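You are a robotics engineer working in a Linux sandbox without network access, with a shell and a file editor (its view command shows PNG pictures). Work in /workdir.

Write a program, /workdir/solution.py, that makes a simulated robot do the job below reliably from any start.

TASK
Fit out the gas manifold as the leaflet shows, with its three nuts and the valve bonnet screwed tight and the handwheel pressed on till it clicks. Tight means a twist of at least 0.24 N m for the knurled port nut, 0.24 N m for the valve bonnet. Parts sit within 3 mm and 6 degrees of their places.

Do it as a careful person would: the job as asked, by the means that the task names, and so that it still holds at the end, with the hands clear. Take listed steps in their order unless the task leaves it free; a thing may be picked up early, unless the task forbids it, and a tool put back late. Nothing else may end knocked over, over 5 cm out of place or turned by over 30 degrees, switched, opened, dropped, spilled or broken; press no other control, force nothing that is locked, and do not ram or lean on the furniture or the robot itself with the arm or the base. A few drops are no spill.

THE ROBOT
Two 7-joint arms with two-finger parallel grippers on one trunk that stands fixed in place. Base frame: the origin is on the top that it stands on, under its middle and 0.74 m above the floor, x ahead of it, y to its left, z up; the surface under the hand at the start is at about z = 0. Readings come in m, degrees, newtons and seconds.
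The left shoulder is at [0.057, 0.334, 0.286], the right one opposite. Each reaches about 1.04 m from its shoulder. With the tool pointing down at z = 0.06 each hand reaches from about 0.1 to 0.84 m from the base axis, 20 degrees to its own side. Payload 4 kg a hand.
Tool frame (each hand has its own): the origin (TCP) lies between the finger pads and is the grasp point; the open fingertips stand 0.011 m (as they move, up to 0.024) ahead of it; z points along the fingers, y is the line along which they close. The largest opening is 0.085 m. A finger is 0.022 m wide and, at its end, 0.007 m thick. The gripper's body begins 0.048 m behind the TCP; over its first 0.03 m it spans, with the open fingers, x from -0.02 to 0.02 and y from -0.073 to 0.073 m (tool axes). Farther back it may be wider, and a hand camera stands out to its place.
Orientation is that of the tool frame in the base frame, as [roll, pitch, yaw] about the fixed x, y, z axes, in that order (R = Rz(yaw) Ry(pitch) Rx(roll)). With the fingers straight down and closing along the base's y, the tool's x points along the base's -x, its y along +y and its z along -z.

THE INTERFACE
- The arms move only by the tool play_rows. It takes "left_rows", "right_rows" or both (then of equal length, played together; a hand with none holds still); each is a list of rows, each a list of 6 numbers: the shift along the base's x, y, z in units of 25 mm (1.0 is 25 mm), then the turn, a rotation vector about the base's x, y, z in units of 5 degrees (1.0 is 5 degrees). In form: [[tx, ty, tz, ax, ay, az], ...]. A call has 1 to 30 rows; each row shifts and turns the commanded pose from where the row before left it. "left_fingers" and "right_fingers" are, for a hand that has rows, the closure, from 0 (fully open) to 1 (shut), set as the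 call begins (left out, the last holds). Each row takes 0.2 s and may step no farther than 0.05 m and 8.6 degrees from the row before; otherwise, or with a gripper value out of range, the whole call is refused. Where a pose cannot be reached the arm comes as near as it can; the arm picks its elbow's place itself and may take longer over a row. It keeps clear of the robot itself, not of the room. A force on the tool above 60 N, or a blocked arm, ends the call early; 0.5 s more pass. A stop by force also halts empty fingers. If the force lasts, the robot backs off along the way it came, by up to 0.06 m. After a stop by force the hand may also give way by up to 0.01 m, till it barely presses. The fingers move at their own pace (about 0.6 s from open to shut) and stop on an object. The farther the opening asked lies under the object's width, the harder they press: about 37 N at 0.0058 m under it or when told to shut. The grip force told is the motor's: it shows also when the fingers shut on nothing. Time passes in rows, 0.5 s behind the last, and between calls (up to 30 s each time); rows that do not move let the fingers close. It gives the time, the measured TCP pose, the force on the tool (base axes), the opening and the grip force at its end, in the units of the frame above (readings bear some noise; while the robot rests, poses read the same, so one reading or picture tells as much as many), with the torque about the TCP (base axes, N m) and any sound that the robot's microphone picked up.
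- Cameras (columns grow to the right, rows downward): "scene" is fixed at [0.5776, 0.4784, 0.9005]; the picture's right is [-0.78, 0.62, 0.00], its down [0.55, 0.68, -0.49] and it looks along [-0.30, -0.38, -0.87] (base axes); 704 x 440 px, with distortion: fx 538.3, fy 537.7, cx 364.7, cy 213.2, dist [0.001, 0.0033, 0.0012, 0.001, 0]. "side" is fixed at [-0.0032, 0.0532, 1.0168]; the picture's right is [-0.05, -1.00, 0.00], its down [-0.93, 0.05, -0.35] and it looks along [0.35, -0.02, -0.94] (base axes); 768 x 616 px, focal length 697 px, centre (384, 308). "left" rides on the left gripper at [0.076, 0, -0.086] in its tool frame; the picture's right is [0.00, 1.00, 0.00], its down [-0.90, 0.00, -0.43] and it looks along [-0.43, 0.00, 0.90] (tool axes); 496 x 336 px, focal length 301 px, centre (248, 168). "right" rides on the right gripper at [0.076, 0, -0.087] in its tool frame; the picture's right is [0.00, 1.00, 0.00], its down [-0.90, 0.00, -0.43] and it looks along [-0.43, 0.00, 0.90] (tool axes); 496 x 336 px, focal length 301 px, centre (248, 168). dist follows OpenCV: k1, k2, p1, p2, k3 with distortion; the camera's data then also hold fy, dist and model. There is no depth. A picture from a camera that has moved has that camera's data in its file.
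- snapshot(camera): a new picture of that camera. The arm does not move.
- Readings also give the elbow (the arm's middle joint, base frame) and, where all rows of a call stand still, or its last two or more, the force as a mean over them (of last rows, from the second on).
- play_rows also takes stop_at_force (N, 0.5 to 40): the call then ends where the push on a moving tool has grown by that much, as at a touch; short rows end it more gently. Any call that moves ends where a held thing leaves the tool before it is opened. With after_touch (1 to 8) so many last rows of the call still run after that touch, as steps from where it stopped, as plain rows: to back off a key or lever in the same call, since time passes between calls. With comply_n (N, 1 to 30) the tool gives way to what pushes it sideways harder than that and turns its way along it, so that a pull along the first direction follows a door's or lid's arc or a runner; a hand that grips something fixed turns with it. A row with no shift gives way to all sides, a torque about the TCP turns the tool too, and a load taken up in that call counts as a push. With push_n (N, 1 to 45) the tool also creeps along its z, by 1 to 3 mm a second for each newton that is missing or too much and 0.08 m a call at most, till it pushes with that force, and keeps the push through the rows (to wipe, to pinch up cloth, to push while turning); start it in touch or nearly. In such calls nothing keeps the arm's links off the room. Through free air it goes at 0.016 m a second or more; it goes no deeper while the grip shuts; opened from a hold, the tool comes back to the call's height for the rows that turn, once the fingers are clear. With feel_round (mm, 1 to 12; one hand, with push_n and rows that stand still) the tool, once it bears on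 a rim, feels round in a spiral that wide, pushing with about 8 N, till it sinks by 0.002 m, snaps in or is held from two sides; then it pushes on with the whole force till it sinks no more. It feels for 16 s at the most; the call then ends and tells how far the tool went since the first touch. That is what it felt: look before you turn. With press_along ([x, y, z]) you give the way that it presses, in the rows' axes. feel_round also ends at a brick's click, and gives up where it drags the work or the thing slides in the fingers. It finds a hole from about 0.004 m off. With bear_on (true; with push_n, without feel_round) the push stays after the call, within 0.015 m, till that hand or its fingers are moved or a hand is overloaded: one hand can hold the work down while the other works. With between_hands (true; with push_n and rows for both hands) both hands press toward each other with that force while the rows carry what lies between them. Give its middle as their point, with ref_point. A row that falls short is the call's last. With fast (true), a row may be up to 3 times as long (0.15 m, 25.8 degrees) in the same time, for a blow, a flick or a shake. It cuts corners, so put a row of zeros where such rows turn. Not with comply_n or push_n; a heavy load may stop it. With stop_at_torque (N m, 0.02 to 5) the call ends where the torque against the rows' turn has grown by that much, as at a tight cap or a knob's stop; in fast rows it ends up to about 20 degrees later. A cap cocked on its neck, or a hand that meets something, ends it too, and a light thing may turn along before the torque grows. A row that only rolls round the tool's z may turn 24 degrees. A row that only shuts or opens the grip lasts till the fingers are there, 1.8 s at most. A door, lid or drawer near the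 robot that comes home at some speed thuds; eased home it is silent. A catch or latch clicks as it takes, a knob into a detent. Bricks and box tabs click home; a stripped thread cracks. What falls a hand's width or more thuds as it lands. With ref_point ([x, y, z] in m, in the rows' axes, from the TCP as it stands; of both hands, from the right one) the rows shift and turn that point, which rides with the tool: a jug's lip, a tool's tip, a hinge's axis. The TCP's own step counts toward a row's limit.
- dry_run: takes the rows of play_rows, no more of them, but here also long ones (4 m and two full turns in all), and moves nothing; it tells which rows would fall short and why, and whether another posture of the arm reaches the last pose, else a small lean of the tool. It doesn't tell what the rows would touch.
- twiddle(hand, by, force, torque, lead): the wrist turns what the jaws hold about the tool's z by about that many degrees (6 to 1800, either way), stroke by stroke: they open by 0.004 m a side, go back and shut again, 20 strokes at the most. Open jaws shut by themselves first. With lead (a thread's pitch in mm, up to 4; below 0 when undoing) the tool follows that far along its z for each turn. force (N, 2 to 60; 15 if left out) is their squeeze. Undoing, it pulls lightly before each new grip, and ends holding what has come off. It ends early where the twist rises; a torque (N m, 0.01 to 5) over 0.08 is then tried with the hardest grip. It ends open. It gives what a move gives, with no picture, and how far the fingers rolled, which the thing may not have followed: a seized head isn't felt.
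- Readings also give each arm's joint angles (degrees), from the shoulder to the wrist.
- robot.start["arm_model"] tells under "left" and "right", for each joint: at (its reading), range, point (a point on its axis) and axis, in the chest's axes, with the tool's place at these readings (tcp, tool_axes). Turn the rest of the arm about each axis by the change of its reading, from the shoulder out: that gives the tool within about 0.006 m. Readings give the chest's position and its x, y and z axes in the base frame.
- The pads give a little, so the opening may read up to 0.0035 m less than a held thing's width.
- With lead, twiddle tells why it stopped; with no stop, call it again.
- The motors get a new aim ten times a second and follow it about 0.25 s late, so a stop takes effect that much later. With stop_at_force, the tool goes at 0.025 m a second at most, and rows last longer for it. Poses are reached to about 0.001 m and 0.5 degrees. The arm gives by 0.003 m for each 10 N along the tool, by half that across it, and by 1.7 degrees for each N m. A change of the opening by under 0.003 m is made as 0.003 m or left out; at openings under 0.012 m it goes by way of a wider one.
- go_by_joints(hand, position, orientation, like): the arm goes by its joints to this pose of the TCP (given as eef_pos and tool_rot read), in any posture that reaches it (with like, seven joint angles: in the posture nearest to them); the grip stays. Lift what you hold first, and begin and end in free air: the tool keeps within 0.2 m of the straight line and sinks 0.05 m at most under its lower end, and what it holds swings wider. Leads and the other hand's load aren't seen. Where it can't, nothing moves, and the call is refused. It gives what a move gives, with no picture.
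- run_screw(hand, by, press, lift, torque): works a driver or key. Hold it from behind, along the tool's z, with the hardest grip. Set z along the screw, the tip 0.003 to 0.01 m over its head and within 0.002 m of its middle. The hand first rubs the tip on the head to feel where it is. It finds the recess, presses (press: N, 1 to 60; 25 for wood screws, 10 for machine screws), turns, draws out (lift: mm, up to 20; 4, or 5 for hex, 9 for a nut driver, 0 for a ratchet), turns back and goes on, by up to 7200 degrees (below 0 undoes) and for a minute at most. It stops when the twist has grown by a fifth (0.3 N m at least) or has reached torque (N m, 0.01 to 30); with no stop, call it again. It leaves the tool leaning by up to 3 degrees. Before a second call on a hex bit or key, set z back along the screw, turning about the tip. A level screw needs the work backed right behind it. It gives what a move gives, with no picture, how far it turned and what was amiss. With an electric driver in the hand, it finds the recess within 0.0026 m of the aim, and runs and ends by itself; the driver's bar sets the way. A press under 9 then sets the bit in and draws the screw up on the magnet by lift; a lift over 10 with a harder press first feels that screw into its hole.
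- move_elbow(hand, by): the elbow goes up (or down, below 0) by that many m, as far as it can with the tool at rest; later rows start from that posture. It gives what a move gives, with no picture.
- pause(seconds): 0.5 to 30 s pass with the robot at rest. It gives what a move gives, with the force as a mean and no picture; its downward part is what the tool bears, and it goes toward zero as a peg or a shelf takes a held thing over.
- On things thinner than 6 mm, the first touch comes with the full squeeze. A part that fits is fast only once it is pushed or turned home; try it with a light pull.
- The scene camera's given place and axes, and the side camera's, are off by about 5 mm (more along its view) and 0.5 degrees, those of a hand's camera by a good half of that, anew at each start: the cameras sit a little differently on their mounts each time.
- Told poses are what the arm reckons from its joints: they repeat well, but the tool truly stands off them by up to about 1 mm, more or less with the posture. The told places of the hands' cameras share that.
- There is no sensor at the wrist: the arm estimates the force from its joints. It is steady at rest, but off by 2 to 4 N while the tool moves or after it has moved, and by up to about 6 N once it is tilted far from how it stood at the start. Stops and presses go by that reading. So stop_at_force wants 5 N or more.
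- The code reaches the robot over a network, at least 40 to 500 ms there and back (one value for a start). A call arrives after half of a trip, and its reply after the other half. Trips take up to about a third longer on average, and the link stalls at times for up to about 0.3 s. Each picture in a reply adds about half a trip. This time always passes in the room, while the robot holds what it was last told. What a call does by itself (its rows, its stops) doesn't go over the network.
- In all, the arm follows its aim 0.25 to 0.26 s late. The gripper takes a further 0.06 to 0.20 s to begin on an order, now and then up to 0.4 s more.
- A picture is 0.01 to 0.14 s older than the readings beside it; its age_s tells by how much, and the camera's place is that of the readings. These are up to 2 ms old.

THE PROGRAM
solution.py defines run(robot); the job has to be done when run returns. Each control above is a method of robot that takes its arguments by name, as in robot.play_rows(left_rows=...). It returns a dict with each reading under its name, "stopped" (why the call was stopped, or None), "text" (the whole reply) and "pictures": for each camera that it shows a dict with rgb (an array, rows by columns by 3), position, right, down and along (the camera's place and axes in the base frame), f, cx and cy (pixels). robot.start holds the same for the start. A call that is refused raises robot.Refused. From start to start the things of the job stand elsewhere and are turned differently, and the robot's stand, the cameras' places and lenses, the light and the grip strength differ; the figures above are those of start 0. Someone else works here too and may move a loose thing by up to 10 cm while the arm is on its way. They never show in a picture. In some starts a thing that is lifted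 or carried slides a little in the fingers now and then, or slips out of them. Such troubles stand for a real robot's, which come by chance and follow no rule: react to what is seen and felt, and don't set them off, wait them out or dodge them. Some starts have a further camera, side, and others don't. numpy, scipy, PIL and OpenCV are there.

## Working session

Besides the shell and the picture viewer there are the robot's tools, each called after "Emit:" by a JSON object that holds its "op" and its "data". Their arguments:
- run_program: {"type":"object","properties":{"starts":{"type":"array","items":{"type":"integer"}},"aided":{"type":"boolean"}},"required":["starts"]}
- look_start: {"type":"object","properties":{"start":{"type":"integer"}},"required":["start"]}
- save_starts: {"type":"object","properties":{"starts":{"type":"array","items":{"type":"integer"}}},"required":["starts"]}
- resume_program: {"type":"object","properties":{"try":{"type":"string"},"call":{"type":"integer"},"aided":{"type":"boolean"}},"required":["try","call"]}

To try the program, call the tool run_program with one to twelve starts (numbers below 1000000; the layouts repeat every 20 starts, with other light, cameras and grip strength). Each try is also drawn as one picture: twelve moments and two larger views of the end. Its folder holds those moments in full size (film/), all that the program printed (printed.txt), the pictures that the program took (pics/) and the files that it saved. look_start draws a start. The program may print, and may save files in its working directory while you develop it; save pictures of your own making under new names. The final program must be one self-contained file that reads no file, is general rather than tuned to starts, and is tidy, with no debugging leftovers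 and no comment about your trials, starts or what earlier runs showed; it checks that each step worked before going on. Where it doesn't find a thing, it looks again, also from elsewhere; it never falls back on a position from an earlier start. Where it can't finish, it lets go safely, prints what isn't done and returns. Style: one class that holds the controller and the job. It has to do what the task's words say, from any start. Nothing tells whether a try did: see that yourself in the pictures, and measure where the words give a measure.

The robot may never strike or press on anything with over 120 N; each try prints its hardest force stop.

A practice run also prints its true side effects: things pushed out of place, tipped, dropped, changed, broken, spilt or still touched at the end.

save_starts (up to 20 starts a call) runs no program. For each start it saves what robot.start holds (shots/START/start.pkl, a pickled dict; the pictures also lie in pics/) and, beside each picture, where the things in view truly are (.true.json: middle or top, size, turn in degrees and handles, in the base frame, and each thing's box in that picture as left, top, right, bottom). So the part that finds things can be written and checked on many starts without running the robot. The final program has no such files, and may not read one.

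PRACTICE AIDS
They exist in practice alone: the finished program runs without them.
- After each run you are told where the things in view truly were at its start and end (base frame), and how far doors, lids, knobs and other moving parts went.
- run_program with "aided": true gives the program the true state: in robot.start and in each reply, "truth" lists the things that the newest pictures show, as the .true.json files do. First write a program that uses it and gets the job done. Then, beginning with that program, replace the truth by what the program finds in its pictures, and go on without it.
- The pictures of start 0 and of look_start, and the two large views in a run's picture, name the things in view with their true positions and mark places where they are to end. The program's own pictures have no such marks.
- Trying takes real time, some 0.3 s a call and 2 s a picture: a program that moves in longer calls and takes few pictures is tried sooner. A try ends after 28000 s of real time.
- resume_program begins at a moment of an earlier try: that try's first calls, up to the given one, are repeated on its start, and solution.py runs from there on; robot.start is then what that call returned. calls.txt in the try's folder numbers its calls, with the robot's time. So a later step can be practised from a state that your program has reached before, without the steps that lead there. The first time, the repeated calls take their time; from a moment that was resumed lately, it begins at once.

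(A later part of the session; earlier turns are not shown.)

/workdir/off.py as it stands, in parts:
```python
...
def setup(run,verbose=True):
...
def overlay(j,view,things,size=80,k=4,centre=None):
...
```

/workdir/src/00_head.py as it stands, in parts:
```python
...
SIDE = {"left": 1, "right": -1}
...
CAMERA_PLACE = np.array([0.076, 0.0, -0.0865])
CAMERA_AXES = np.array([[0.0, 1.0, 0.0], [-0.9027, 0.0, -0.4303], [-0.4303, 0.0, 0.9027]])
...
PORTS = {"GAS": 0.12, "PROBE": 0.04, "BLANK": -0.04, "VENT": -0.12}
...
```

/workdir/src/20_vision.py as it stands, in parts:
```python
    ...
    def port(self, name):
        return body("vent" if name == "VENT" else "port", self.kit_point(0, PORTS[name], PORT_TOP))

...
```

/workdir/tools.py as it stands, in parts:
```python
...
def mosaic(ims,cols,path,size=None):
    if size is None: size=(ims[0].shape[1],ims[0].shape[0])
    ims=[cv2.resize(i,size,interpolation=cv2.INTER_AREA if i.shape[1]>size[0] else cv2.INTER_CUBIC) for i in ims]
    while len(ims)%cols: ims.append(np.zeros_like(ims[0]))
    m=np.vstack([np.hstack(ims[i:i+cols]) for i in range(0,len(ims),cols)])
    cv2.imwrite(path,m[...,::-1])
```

```bash
cd /workdir && ls -la . src runs && cat src/00_head.py src/10_shapes.py
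```

```text
.:
total 60
drwxr-xr-x  8 agent agent 4096 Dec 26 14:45 .
drwxr-xr-x 22 root  root  4096 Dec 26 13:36 ..
-rw-r--r--  1 agent agent 3500 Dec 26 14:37 collect.py
-rw-r--r--  1 agent agent 2623 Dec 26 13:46 explore_lib.py
-rw-r--r--  1 agent agent 1963 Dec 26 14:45 off.py
drwxr-xr-x  2 agent agent 4096 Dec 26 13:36 pics
drwxr-xr-x 10 agent agent 4096 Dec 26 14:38 runs
drwxr-xr-x 22 agent agent 4096 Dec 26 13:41 shots
-rw-r--r--  1 agent agent  513 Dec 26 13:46 show.py
-rw-r--r--  1 agent agent 6371 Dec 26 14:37 solution.py
drwxr-xr-x  2 agent agent 4096 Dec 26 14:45 src
drwxr-xr-x  3 agent agent 4096 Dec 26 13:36 start0
drwxr-xr-x  2 agent agent 4096 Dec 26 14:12 tmp
-rw-r--r--  1 agent agent  784 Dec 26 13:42 tools.py

runs:
total 40
drwxr-xr-x 10 agent agent 4096 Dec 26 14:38 .
drwxr-xr-x  8 agent agent 4096 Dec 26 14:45 ..
drwxr-xr-x  3 agent agent 4096 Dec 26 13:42 002_start7
drwxr-xr-x  4 agent agent 4096 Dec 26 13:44 003_start0
drwxr-xr-x  4 agent agent 4096 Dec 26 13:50 004_start0
drwxr-xr-x  4 agent agent 4096 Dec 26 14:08 005_start0
drwxr-xr-x  4 agent agent 4096 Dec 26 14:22 006_start0
drwxr-xr-x  4 agent agent 4096 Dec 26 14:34 007_start0
drwxr-xr-x  4 agent agent 4096 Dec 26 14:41 008_start1
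drwxr-xr-x  4 agent agent 4096 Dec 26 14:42 008_start7

src:
total 32
drwxr-xr-x 2 agent agent  4096 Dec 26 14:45 .
drwxr-xr-x 8 agent agent  4096 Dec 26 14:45 ..
-rw-r--r-- 1 agent agent  3164 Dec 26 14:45 00_head.py
-rw-r--r-- 1 agent agent  2527 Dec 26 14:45 10_shapes.py
-rw-r--r-- 1 agent agent 13482 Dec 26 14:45 20_vision.py
"""Fit out the gas manifold: rings, ferrules, tubes, nuts, poppet, bonnet and handwheel.

Everything is found with the two hand cameras, by fitting models of the round parts to the edges
in the pictures.  Lengths are in metres and angles in degrees.  A tool pose is the array
(x, y, z, heading, pitch): the fingers point down, tipped by pitch about their closing line and
then turned by heading about the vertical.  A body is a kind of thing with a centre and an axis.
"""
import itertools
from types import SimpleNamespace

import cv2
import numpy as np
from scipy.spatial.transform import Rotation

UP = np.array([0.0, 0.0, 1.0])
FINGERS_DOWN = np.diag([-1.0, 1.0, -1.0])

# The robot.
SIDE = {"left": 1, "right": -1}
OTHER = {"left": "right", "right": "left"}
SHOULDER = {"left": np.array([0.06, 0.33, 0.286]), "right": np.array([0.06, -0.33, 0.286])}
WRIST_TO_TCP = 0.31
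FULL_OPENING = 0.085
HALF_PAD = 0.011
CAMERA_PLACE = np.array([0.076, 0.0, -0.0865])
CAMERA_AXES = np.array([[0.0, 1.0, 0.0], [-0.9027, 0.0, -0.4303], [-0.4303, 0.0, 0.9027]])
EASY_HEADING = 40.0
TRAVEL_HEIGHT = 0.20

# Edge fitting, in pixels.
EDGE_STEP = 0.5
EDGE_NOISE = 1.5

# The kit, in the frame of the manifold: origin on the bench under its middle, y along it.
BOARD_TOP = 0.010
PORT_TOP = 0.098
BOARD = ((-0.21, -0.385, 0.0), (0.12, 0.385, BOARD_TOP))
PORTS = {"GAS": 0.12, "PROBE": 0.04, "BLANK": -0.04, "VENT": -0.12}
PEGS = [(-0.055, 0.23), (-0.055, 0.285), (-0.055, 0.34)]
RACK = [(0.045, 0.238), (0.045, 0.29), (0.045, 0.342)]
FIXTURES = [
    ((-0.06, -0.165, 0.0), (0.045, 0.165, 0.02)),   # base plate
    ((-0.022, -0.175, 0.0), (0.022, 0.175, 0.08)),  # main pipe
    ((0.03, 0.215, 0.0), (0.06, 0.365, 0.03)),      # tube rack
    ((0.20, -1.0, 0.43), (0.4, 1.0, 0.7)),          # shelf
    ((0.33, -1.0, 0.0), (0.5, 1.0, 1.0)),           # back wall
    ((-0.6, 0.72, 0.0), (0.5, 1.0, 1.0)),           # side wall
]
LEAFLET_FOOT, LEAFLET_SLOPE, LEAFLET_HALF_WIDTH = 0.127, 59.0, 0.225
MAST = [((-0.11, -0.05, 0.0), (0.05, 0.05, 0.8)), ((0.0, -0.03, 0.07), (0.088, 0.03, 0.115))]


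def unit(vector):
    return vector / np.maximum(np.linalg.norm(vector, axis=-1, keepdims=True), 1e-12)


def turn(axis, degrees):
    return Rotation.from_euler(axis, degrees, degrees=True).as_matrix()


def tool_axes(pose):
    """Columns: the tool's x, y and z in the base frame."""
    return turn("z", pose[3]) @ turn("y", pose[4]) @ FINGERS_DOWN


def shifted(pose, shift):
    return np.r_[pose[:3] + shift, pose[3:]]


def tip_reach(opening):
    """How far the fingertips stand ahead of the TCP at an opening."""
    swing = 0.0376 - (FULL_OPENING - opening) / 2
    return 0.011 + 0.97 * (np.sqrt(0.0571 ** 2 - swing ** 2) - 0.043)


def box_distance(points, box):
    low, high = np.array(box)
    beyond = np.maximum(low - points, points - high)
    return np.linalg.norm(np.maximum(beyond, 0), axis=-1) + np.minimum(beyond.max(axis=-1), 0)


def grid(reach, step, heights=(0.0,)):
    """Shifts on a level square grid, repeated at the given heights."""
    line = np.arange(-reach, reach + step / 2, step)
    return np.array(list(itertools.product(line, line, heights)))


def shape(outline, creases, colour=None):
    """A solid of revolution from its section, given in mm as (radius, height) counter-clockwise."""
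    section = np.array(outline, float) / 1000
    sides = np.roll(section, -1, axis=0) - section
    return SimpleNamespace(
        section=section, normals=unit(sides[:, ::-1] * (1, -1)), creases=creases, colour=colour,
        radius=section[:, 0].max(), foot=section[:, 1].min(), top=section[:, 1].max(),
        solid=cv2.erode(cv2.fillPoly(np.zeros((400, 120), np.uint8),
                                     [np.round(section * 4000 + (0, 200)).astype(np.int32)], 1),
                        np.ones((3, 3))) > 0)


TUBE_SECTION = [(4.2, -39), (6, -39), (6, 39), (4.2, 39)]
SHAPES = {
    "port": shape([(6.7, -20), (13, -20), (13, 0), (10.6, 0), (10.6, -6), (6.7, -6)], (2, 3, 5)),
    "vent": shape([(7.7, -20), (13, -20), (13, 0), (7.7, 0)], (2, 3), "brass"),
    "ring": shape([(8.1 + 1.9 * np.cos(a), 1.9 * np.sin(a))
                   for a in np.radians(np.arange(0, 360, 30))], (), "green"),
    "ferrule": shape([(6.7, -7), (9.8, -7), (9.8, 7), (6.7, 7)], (0, 1, 2, 3), "brass"),
    "copper pipe": shape(TUBE_SECTION, (0, 1, 2, 3), "copper"),
    "ceramic tube": shape(TUBE_SECTION, (0, 1, 2, 3), "white"),
    "blanking rod": shape([(0, -39), (6, -39), (6, 39), (0, 39)], (1, 2), "black"),
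    "nut": shape([(14, -12), (18, -12), (18, 12), (7, 12), (7, 8), (14, 8)], (0, 1, 2, 3)),
    "poppet": shape([(0, -13.5), (7, -13.5), (7, 13.5), (0, 13.5)], (1, 2), "blue"),
    "bonnet": shape([(14, -21), (18, -21), (18, 3), (8, 3), (8, 9), (4, 9), (4, 21), (0, 21),
                     (0, 0), (14, 0)], (0, 1, 2, 4, 6), "brass"),
    "handwheel": shape([(0, -9), (21, -9), (21, 9), (0, 9)], (1, 2), "red"),
}


def body(kind, centre, axis=UP):
    return SimpleNamespace(kind=kind, shape=SHAPES[kind], centre=np.array(centre, float),
                           axis=unit(np.array(axis, float)), score=0.0)


def cross_axes(axis):
    """Two unit vectors at right angles to the axis and to each other."""
    first = unit(np.cross(axis, (1.0, 0.0, 0.0) if abs(axis[0]) < 0.9 else (0.0, 1.0, 0.0)))
    return first, np.cross(axis, first)


def inside(thing, points):
    offset = points - thing.centre
    height = offset @ thing.axis
    radius = np.sqrt(np.maximum((offset ** 2).sum(-1) - height ** 2, 0))
    rows = np.clip(np.round(height * 4000) + 200, 0, 399).astype(int)
    return thing.shape.solid[rows, np.minimum(np.round(radius * 4000), 119).astype(int)]
```

```bash
cd /workdir && cat src/20_vision.py off.py tools.py collect.py show.py
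```

```text
    # ------------------------------------------------------------------ pictures

    def make_view(self, hand, reply):
        """A hand camera's picture with its place corrected by the calibration."""
        picture = reply["pictures"][hand]
        told = np.array([picture[key] for key in ("right", "down", "along")], float)
        view = SimpleNamespace(
            hand=hand, told_place=np.array(picture["position"], float),
            told_axes=Rotation.from_matrix(told).as_matrix(), focal=picture["f"],
            middle=np.array([picture["cx"], picture["cy"]]) - 0.5,
            tcp=np.array(reply[hand + "_eef_pos"], float), opening=reply[hand + "_opening"],
            raw=picture["rgb"].astype(np.float32), tints={})
        view.tool = view.told_axes.T @ CAMERA_AXES
        self.apply_calibration(view)
        return view

    def apply_calibration(self, view):
        mount = self.mount[view.hand]
        view.place = view.told_place + view.tool @ mount[:3]
        view.axes = view.told_axes @ Rotation.from_rotvec(view.tool @ mount[3:]).as_matrix().T
        view.rgb = cv2.GaussianBlur(view.raw * self.white[view.hand], (0, 0), 0.6)

    @staticmethod
    def project(view, points):
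        local = (points - view.place) @ view.axes.T
        return view.middle + view.focal * local[..., :2] / np.maximum(local[..., 2:], 1e-3)

    @staticmethod
    def rays(view, pixels):
        flat = (np.asarray(pixels, float) - view.middle) / view.focal
        return np.concatenate([flat, np.ones_like(flat[..., :1])], axis=-1) @ view.axes

    def point_at_height(self, view, pixels, height):
        rays = self.rays(view, pixels)
        return view.place + rays * ((height - view.place[2]) / np.minimum(rays[..., 2:], -1e-3))

    def in_sight(self, view, points, margin=4):
        """Which points lie in the picture and are not hidden by the fingers."""
        pixels = self.project(view, points)
        seen = ((pixels > margin) & (pixels < np.array(view.raw.shape[1::-1]) - margin)).all(-1)
        eye = (view.place - view.tcp) @ view.tool
        way = (points - view.place) @ view.tool
        for plane in (HALF_PAD + 0.001, 0.0, -HALF_PAD - 0.001):
            share = (plane - eye[0]) / np.minimum(way[..., 0], -1e-9)
            out = np.abs(eye[1] + share * way[..., 1]) - view.opening / 2
            back = tip_reach(view.opening) + 0.001 - (eye[2] + share * way[..., 2])
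            seen &= ~((share < 1) & (back > 0) & (out > 0.0008) & (out < 0.011 + 0.8 * back))
        return seen

    @staticmethod
    def tint(view, colour):
        """How much each pixel looks like a colour, from 0 to 1."""
        if colour not in view.tints:
            red, green, blue = np.moveaxis(np.log(view.rgb + 8), -1, 0)
            grey = (red + green + blue) / 3
            light = grey - np.median(grey)
            plain = 0.25 - np.abs(red - green) - np.abs(blue - green)
            evidence = {
                "brass": lambda: np.minimum(green - blue - 0.3, 2 * (red - green + 0.05)),
                "copper": lambda: np.minimum(red - green - 0.3, green - blue - 0.1),
                "red": lambda: np.minimum(red - green - 0.5, 0.4 - np.abs(green - blue)),
                "blue": lambda: np.minimum(blue - red - 0.35, 2 * (blue - green - 0.12)),
                "green": lambda: np.minimum(green - red - 0.35, 2 * (green - blue - 0.08)),
                "white": lambda: np.minimum(light - 0.15, plain),
                "black": lambda: np.minimum(-light - 0.45, plain + 0.1),
            }[colour]()
            view.tints[colour] = np.clip(0.5 + 3 * evidence, 0, 1).astype(np.float32)
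        return view.tints[colour]

    # ------------------------------------------------------------------ fitting models to edges

    @staticmethod
    def contour(thing, eye):
        """Points on the edges of a thing seen from eye: place, tangent, outward, on its outline."""
        form, axis = thing.shape, thing.axis
        first, second = cross_axes(axis)
        toward = unit((eye - thing.centre) - axis * ((eye - thing.centre) @ axis))
        groups = []
        for index, (radius, height) in enumerate(form.section):
            if radius == 0:
                continue
            before, after = form.normals[index - 1], form.normals[index]
            angles = np.linspace(0, 2 * np.pi, int(20 + 2000 * radius), endpoint=False)[:, None]
            out = np.cos(angles) * first + np.sin(angles) * second
            points = thing.centre + radius * out + height * axis
            facing = [((r * out + z * axis) * (eye - points)).sum(1) > 0 for r, z in (before, after)]
            rim = facing[0] != facing[1]
            keep = rim | (facing[0] & (index in form.creases))
            if before[0] * after[1] > before[1] * after[0]:
                normals = (before[0] + after[0]) * out + (before[1] + after[1]) * axis
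                groups.append((points[keep], np.cross(axis, out[keep]), normals[keep], rim[keep]))
            heights = np.arange(height + 0.0015, form.section[(index + 1) % len(form.section), 1]
                                - 0.001, 0.002)[:, None]
            lean = radius / max((eye - thing.centre) @ toward, radius)
            if after[0] > 0.99 and lean < 0.5:
                for side in (1, -1):
                    out = lean * toward + side * np.sqrt(1 - lean ** 2) * np.cross(axis, toward)
                    ones = np.ones_like(heights)
                    groups.append((thing.centre + radius * out + heights * axis, ones * axis,
                                   ones * out, ones[:, 0] > 0))
        points, tangents, normals, rim = (np.concatenate(column) for column in zip(*groups))
        line = unit(eye - points)[:, None] * np.geomspace(0.001, 0.08, 40)[:, None]
        seen = ~inside(thing, points[:, None] + line).any(1)
        rim &= ~inside(thing, points[:, None] - line).any(1)
        return points[seen], tangents[seen], normals[seen], rim[seen]

    def edges(self, view, thing, span, blockers=()):
        """Edge strength across each contour point, and how its pixel moves with the point."""
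        points, tangents, normals, outline = self.contour(thing, view.place)
        seen = self.in_sight(view, points)
        for blocker in blockers:
            line = np.linspace(0.01, 0.7, 90)[:, None] * (view.place - points)[:, None]
            seen &= ~inside(blocker, points[:, None] + line).any(1)
        points, tangents, normals, outline = (a[seen] for a in (points, tangents, normals, outline))
        offsets = np.arange(-span, span + 0.01, EDGE_STEP)
        if len(points) == 0:
            return SimpleNamespace(points=points, slope=points, offsets=offsets,
                                   strength=np.zeros((0, len(offsets))))
        pixels = self.project(view, points)
        along = unit(self.project(view, points + 1e-4 * tangents) - pixels)
        across = along[:, ::-1] * (1, -1)
        outward = self.project(view, points + 1e-4 * normals) - pixels
        across *= np.where((across * outward).sum(1) < 0, -1, 1)[:, None]
        slope = np.stack([((self.project(view, points + 1e-5 * step) - pixels) * across).sum(1)
                          for step in np.eye(3)], axis=1) / 1e-5

        def sample(image, shift, aside=0.0):
            grid = (pixels + aside * along)[:, None] + (offsets + shift)[:, None] * across[:, None]
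            return cv2.remap(image, grid.astype(np.float32), None, cv2.INTER_LINEAR,
                             borderMode=cv2.BORDER_REPLICATE)

        step = sum(sample(view.rgb, 0.75, aside) - sample(view.rgb, -0.75, aside)
                   for aside in (-1.0, 0.0, 1.0)) / 3
        contrast = np.linalg.norm(step, axis=2) / (sample(view.rgb, 0).mean(2) + 60)
        strength = contrast ** 2 / (contrast ** 2 + 0.1 ** 2) + 0.1 * np.minimum(contrast, 1)
        if thing.shape.colour:
            tint = self.tint(view, thing.shape.colour)
            inner, outer = sample(tint, -1.75), sample(tint, 1.75)
            strength *= np.where(outline[:, None], 0.25 + 0.75 * np.clip(inner - outer, 0, 1),
                                 0.4 + 0.4 * np.maximum(inner, outer))
        return SimpleNamespace(points=points, slope=slope, offsets=offsets, strength=strength)

    @staticmethod
    def nearest_edges(edges, reach):
        """For each contour point: the pixels to the likeliest edge, and that edge's strength."""
        strength, offsets = edges.strength, edges.offsets
        left, middle, right = strength[:, :-2], strength[:, 1:-1], strength[:, 2:]
        merit = middle * ((middle >= left) & (middle > right)) \
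            * np.exp(-0.5 * (offsets[1:-1] / reach) ** 2)
        best = (np.arange(len(merit)), merit.argmax(1))
        bend = np.minimum(left[best] - 2 * middle[best] + right[best], -1e-9)
        fine = np.clip(0.5 * (left[best] - right[best]) / bend, -0.5, 0.5)
        return offsets[1:-1][best[1]] + EDGE_STEP * fine, merit[best]

    def best_shift(self, views, things, shifts):
        """Of the given shifts of the things, the one that lays them best on the edges."""
        nearest = min(np.linalg.norm(view.place - things[0].centre) for view in views)
        span = np.ceil(1.3 * np.abs(shifts).max() * views[0].focal / nearest) + 2
        found = [self.edges(view, thing, span) for view in views for thing in things]
        strength = np.concatenate([edges.strength for edges in found])
        if len(strength) < 12:
            return np.zeros(3), 0.0
        slope = np.concatenate([edges.slope for edges in found])
        columns = np.clip(np.round((slope @ shifts.T + span) / EDGE_STEP), 0, strength.shape[1] - 1)
        scores = np.take_along_axis(strength, columns.astype(int), axis=1).mean(0)
        return shifts[scores.argmax()], scores.max()

    def refine(self, views, thing, spread, tilt_spread, blockers=()):
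        """Fit a thing to the edges near it; the spreads tell how far it may be from where it is."""
        fitted = body(thing.kind, thing.centre, thing.axis)
        prior = np.zeros((5, 5))
        prior[:3, :3] = np.linalg.inv(spread @ spread.T)
        prior[3:, 3:] = np.eye(2) / np.radians(tilt_spread) ** 2
        for reach in (2.5, 2.0, 1.5, 1.5, 1.0, 1.0):
            found = [self.edges(view, fitted, 5, blockers) for view in views]
            points = np.concatenate([edges.points for edges in found])
            if len(points) < 12:
                fitted.score = 0.0
                return fitted
            slope = np.concatenate([edges.slope for edges in found])
            miss, weight = np.hstack([self.nearest_edges(edges, reach) for edges in found])
            tips = np.array(cross_axes(fitted.axis))
            design = np.hstack([slope, np.cross(points - fitted.centre, slope) @ tips.T])
            gone = np.r_[fitted.centre - thing.centre, tips @ np.cross(thing.axis, fitted.axis)]
            weighted = design.T * weight / EDGE_NOISE ** 2
            step = np.linalg.solve(weighted @ design + prior, weighted @ miss - prior @ gone)
            fitted.centre = fitted.centre + step[:3]
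            fitted.axis = unit(fitted.axis + np.cross(step[3:] @ tips, fitted.axis))
            fitted.score = weight.mean()
        return fitted

    # ------------------------------------------------------------------ the manifold and the cameras

    def kit_point(self, x, y, z):
        return self.kit_origin + turn("z", self.kit_yaw) @ (x, y, z)

    def kit_coordinates(self, points):
        return (points - self.kit_origin) @ turn("z", self.kit_yaw)

    def port(self, name):
        return body("vent" if name == "VENT" else "port", self.kit_point(0, PORTS[name], PORT_TOP))

    def adjust(self, views):
        """Fit the manifold's place and the camera's mounting to views of the four ports."""
        hand = views[0].hand
        prior = np.diag(1 / np.array([0.003] * 3 + [0.006] * 3 + [0.05, 0.05, 0.0002, 0.1]) ** 2)
        for reach in (None, None, 2.0, 1.5, 1.0, 1.0, 1.0):
            ports = [self.port(name) for name in PORTS]
            designs, misses, weights = [], [], []
            for view in views:
                if reach is None:
                    shift = self.best_shift([view], ports, grid(0.010, 0.0005) @ view.axes)[0]
                for port in ports:
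                    edges = self.edges(view, port, 4)
                    miss, weight = self.nearest_edges(edges, reach or 1.0)
                    if reach is None:
                        miss, weight = edges.slope @ shift, np.full(len(miss), 0.05)
                    designs.append(np.hstack([
                        -edges.slope @ view.tool,
                        -np.cross(edges.points - view.place, edges.slope) @ view.tool, edges.slope,
                        np.cross(edges.points - self.kit_origin, edges.slope)[:, 2:]]))
                    misses.append(miss)
                    weights.append(weight)
            design, miss, weight = (np.concatenate(a) for a in (designs, misses, weights))
            gone = np.r_[self.mount[hand], 0, 0, self.kit_origin[2], 0]
            weighted = design.T * weight / EDGE_NOISE ** 2
            step = np.linalg.solve(weighted @ design + prior, weighted @ miss - prior @ gone)
            self.mount[hand] = self.mount[hand] + step[:6]
            self.kit_origin = self.kit_origin + step[6:9]
            self.kit_yaw += np.degrees(step[9])
            for view in views:
                self.apply_calibration(view)
        return weight.mean()

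from tools import *
src=open('src/00_head.py').read()+open('src/10_shapes.py').read()+'class V:\n'+open('src/20_vision.py').read()
import os
if os.path.exists('src/30_find.py'): src+=open('src/30_find.py').read()
exec(compile(src,'joined','exec'))
def setup(run,verbose=True):
    D=pickle.load(open(f'runs/{run}/data.pkl','rb')); j=V(); M=D[0][2]; j.M=M
    j.mount={h:np.zeros(6) for h in SIDE}; j.white={h:np.ones(3,np.float32) for h in SIDE}; j.cal={}
    for h in SIDE:
        j.kit_origin=np.r_[M[:2]+0.002,0]; j.kit_yaw=0.0
        vs=[j.make_view(h,r) for t,hh,r in D if t=='calib' and hh==h]
        px=j.project(vs[1],np.array([j.kit_point(-0.075,y,0.01) for y in np.linspace(-.15,.15,60)])).astype(int)
        g=np.median(vs[1].raw[px[:,1],px[:,0]],0); j.white[h]=(g.mean()/g).astype(np.float32)
        for v in vs: j.apply_calibration(v)
        sc=j.adjust(vs); j.cal[h]=vs
        if verbose: print(run,h,'mount',(j.mount[h][:3]*1000).round(2),np.degrees(j.mount[h][3:]).round(2),'kit err',((j.kit_origin-np.r_[M[:2],0])*1000).round(2),round(j.kit_yaw,2),'score',sc.round(2),'grey',g)
    return j,D
def overlay(j,view,things,size=80,k=4,centre=None):
    u,v=j.project(view,things[0].centre if centre is None else centre); u,v=int(u),int(v)
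    im=cv2.getRectSubPix(np.clip(view.raw,0,255).astype(np.uint8),(size+1,size+1),(u,v)); im=cv2.resize(im,None,fx=k,fy=k,interpolation=cv2.INTER_CUBIC)
    for t in things:
        P,_,_,o=j.contour(t,view.place); s=j.in_sight(view,P)
        for q,oo in zip(j.project(view,P[s]),o[s]):
            x,y=((q-(u,v)+size/2+0.5)*k-0.5).round().astype(int)
            if 0<=x<im.shape[1]-1 and 0<=y<im.shape[0]-1: im[y:y+2,x:x+2]=(255,0,255) if oo else (0,255,255)
    return im
def rectify(j,view,c,half=0.02,n=320):
    g=np.linspace(-half,half,n); P=np.stack(np.meshgrid(g,g,indexing='ij')+(np.zeros((n,n)),),-1)+c
    return cv2.remap(view.raw,j.project(view,P).astype(np.float32),None,cv2.INTER_CUBIC)
import pickle, json, glob, numpy as np, cv2
def load(s): return pickle.load(open(f'/workdir/shots/{s}/start.pkl','rb'))
def truth(s):
    out=[]
    for f in glob.glob(f'/workdir/shots/{s}/pics/*.true.json'):
        for t in json.load(open(f))['things']:
            if not any(t['name']==o['name'] and t['centre']==o['centre'] for o in out): out.append(t)
    return sorted(out,key=lambda t:t['name'])
def mosaic(ims,cols,path,size=None):
    if size is None: size=(ims[0].shape[1],ims[0].shape[0])
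    ims=[cv2.resize(i,size,interpolation=cv2.INTER_AREA if i.shape[1]>size[0] else cv2.INTER_CUBIC) for i in ims]
    while len(ims)%cols: ims.append(np.zeros_like(ims[0]))
    m=np.vstack([np.hstack(ims[i:i+cols]) for i in range(0,len(ims),cols)])
    cv2.imwrite(path,m[...,::-1])
import pickle
class C:
    def __init__(s,robot):
        s.r=robot; s.last=robot.start; s.aim={}; s.data=[]
        for h in SIDE: s.aim[h]=np.r_[s.last[h+'_eef_pos'],0,0]
    def log(s,*a):
        with open('log.txt','a') as f: print(*a,file=f)
    def az(s,h,p): d=p[:2]-SHOULDER[h][:2]; return np.degrees(np.arctan2(d[1],d[0]))
    def go(s,h,*poses):
        rows=[]; a=s.aim[h]
        for b in poses:
            b=np.array(b,float)
            n=int(max(1,np.ceil(np.linalg.norm(b[:3]-a[:3])/0.04),np.ceil(np.linalg.norm(b[3:]-a[3:])/7.5)))
            for i in range(n):
                p,q=a+(b-a)*i/n,a+(b-a)*(i+1)/n
                rows.append([float(v) for v in np.r_[(q-p)[:3]/0.025,Rotation.from_matrix(tool_axes(q)@tool_axes(p).T).as_rotvec(degrees=True)/5]])
            a=b
        s.aim[h]=a
        while rows:
            s.last=s.r.play_rows(**{h+'_rows':rows[:30]}); rows=rows[30:]
        l=s.last
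        s.log(h,a.round(3),((np.array(l[h+'_eef_pos'])-a[:3])*1000).round(1),l[h+'_joint angles'],l[h+'_elbow'],l['stopped'],[x[:90] for x in l['text'].split('\n') if 'reach' in x])
    def snap(s,h,tag):
        r=s.r.snapshot(camera=h); s.data.append((tag,h,r)); return r
    def camera_pose(s,target,heading,pitch,slant,dist,side=0):
        R=tool_axes([0,0,0,heading,pitch])
        d=turn('z',heading)@turn('x',side)@turn('y',-slant)@(-UP)
        return np.r_[np.array(target)-d*dist-R@CAMERA_PLACE,heading,pitch]
def run(robot):
    c=C(robot); T={}
    def note(r):
        for t in r['truth']: T[(t['name'],tuple(t['centre']))]=t
    note(robot.start); note(robot.play_rows(left_rows=[[0]*6]))
    M=[np.array(t['centre'])+[-0.1,-0.29,0] for t in T.values() if 'rod' in t['name']][0]+[0.055,0,0]; M[2]=PORT_TOP
    c.data.append(('M',None,M))
    park={h:[0.33,SIDE[h]*0.40,0.26,SIDE[h]*45,0] for h in SIDE}
    c.go('right',park['right'])
    for h in SIDE:
        sd=SIDE[h]
        for i,(x,y) in enumerate([(0.27,0.36),(0.27,0.10),(0.45,0.10),(0.45,0.36)]):
            p=np.array([x,sd*y+M[1],0.0]); 
            c.go(h,c.camera_pose(p,sd*(25 if y>0.2 else 0),20,0,0.36)); note(c.snap(h,'survey'))
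        for hd,pt,sl,ds,sw in [(0,0,20,0.20,0),(0,25,0,0.20,0),(90,0,22,0.20,0),(180,0,20,0.20,0),(0,-15,38,0.17,0)]:
            c.go(h,c.camera_pose(M,sd*hd,pt,sl,ds,sw)); c.snap(h,'calib')
        c.go(h,park[h])
    for h in SIDE:
        sd=SIDE[h]; first=True
        for (n,p),t in sorted(T.items(),key=lambda k:k[0][1][1]):
            if 'manif' in n or 'carton' in n or p[2]>0.06: continue
            if (h=='left')!=(p[1]>M[1]-0.02): continue
            if ('ring' in n and abs(p[1]-M[1]-0.285)>0.01) or 'copper' in n or 'ceramic' in n: continue
            p=np.array(p); hd=c.az(h,p)+sd*40
            d=np.linalg.norm(p[:2]-SHOULDER[h][:2]); pt=0 if d>0.24 else 25
            if np.hypot(*p[:2])<0.2: hd=sd*(0 if pt else -10)+0.0
            z=0.19 if 'rod' not in n else 0.22
            a=c.camera_pose(p,hd,pt,5-pt*0.4,z,0); b=c.camera_pose(p,hd,pt,30-pt*0.6,z,0); e=c.camera_pose(p,hd,pt,15-pt*0.4,z,25*sd if pt else -25*sd)
            if pt: a,b,e=[c.camera_pose(p,hd,pt,*q) for q in [(-20,0.21,0),(0,0.2,0),(-12,0.21,20)]]
            up=lambda q:np.r_[q[:2],max(q[2],0.17),q[3:]]
            c.go(h,up(c.aim[h]),up(a),a); c.snap(h,('part',t))
            c.go(h,e); c.snap(h,('part',t))
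            c.go(h,b); c.snap(h,('part',t))
        c.go(h,np.r_[c.aim[h][:2],0.2,c.aim[h][3:]],park[h])
    pickle.dump(c.data,open('data.pkl','wb'))
import sys
from tools import *
run=sys.argv[1]; cols=int(sys.argv[2]); names=sys.argv[3:]
crop=None
if names[0].startswith('c='): crop=eval(names[0][2:]); names=names[1:]
ims=[]
for n in names:
    im=pickle.load(open(glob.glob(f'runs/{run}*/{n}.pkl')[0],'rb'))[0]['rgb']
    if crop: im=im[crop[1]:crop[3],crop[0]:crop[2]]
    k=(1500//cols)/im.shape[1]
    im=cv2.resize(im,None,fx=k,fy=k,interpolation=cv2.INTER_CUBIC); cv2.putText(im,n,(4,16),0,0.6,(255,255,0),2); ims.append(im)
mosaic(ims,cols,'tmp/a.png')
```

```bash
cd /workdir && python - <<'E'
import re
s=open('src/00_head.py').read()
s=s.replace("CAMERA_PLACE = np.array([0.076, 0.0, -0.0865])","CAMERA_PLACE = np.array([0.0763, 0.0, -0.0861])")
open('src/00_head.py','w').write(s)
s=open('src/20_vision.py').read()
s=s.replace('''            tcp=np.array(reply[hand + "_eef_pos"], float), opening=reply[hand + "_opening"],
            raw=picture["rgb"].astype(np.float32), tints={})
        view.tool = view.told_axes.T @ CAMERA_AXES
''','''            opening=self.opening[hand], raw=picture["rgb"].astype(np.float32), tints={})
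        view.tool = view.told_axes.T @ CAMERA_AXES
        view.tcp = view.told_place - view.tool @ CAMERA_PLACE
''')
open('src/20_vision.py','w').write(s)
s=open('off.py').read()
s=s.replace("j.cal={}","j.cal={}; j.opening={h:0.085 for h in SIDE}")
open('off.py','w').write(s)
E
cat > t1.py <<'E'
from off import *
import time
ims=[]
for run in ('008_start1','008_start7'):
    t=time.time(); j,D=setup(run); print(time.time()-t)
    for v in j.cal['right'][:2]:
        ims+= [overlay(j,v,[j.port(n)],size=70,k=5) for n in PORTS]
mosaic(ims,4,'tmp/a.png')
E
python t1.py
```

```text
008_start1 left mount [-2.8   1.87 -3.34] [ 0.3   0.33 -0.17] kit err [-0.75  0.19 -0.51] 0.17 score 0.47 grey [146.5 151.  150.5]
008_start1 right mount [-1.   -2.74 -0.8 ] [-0.08  0.3   0.37] kit err [-0.06  0.54 -0.58] -0.04 score 0.62 grey [153. 158. 158.]
1.2457544803619385
008_start7 left mount [ 0.48 -1.21 -0.75] [ 0.02  0.27 -0.03] kit err [-0.52 -0.09 -0.59] 0.3 score 0.57 grey [176.  173.5 168.5]
008_start7 right mount [-0.16 -1.    1.35] [-0.02  0.58 -0.52] kit err [ 0.21  0.05 -0.36] 0.49 score 0.53 grey [131.5 122.  113. ]
1.2500827312469482
```

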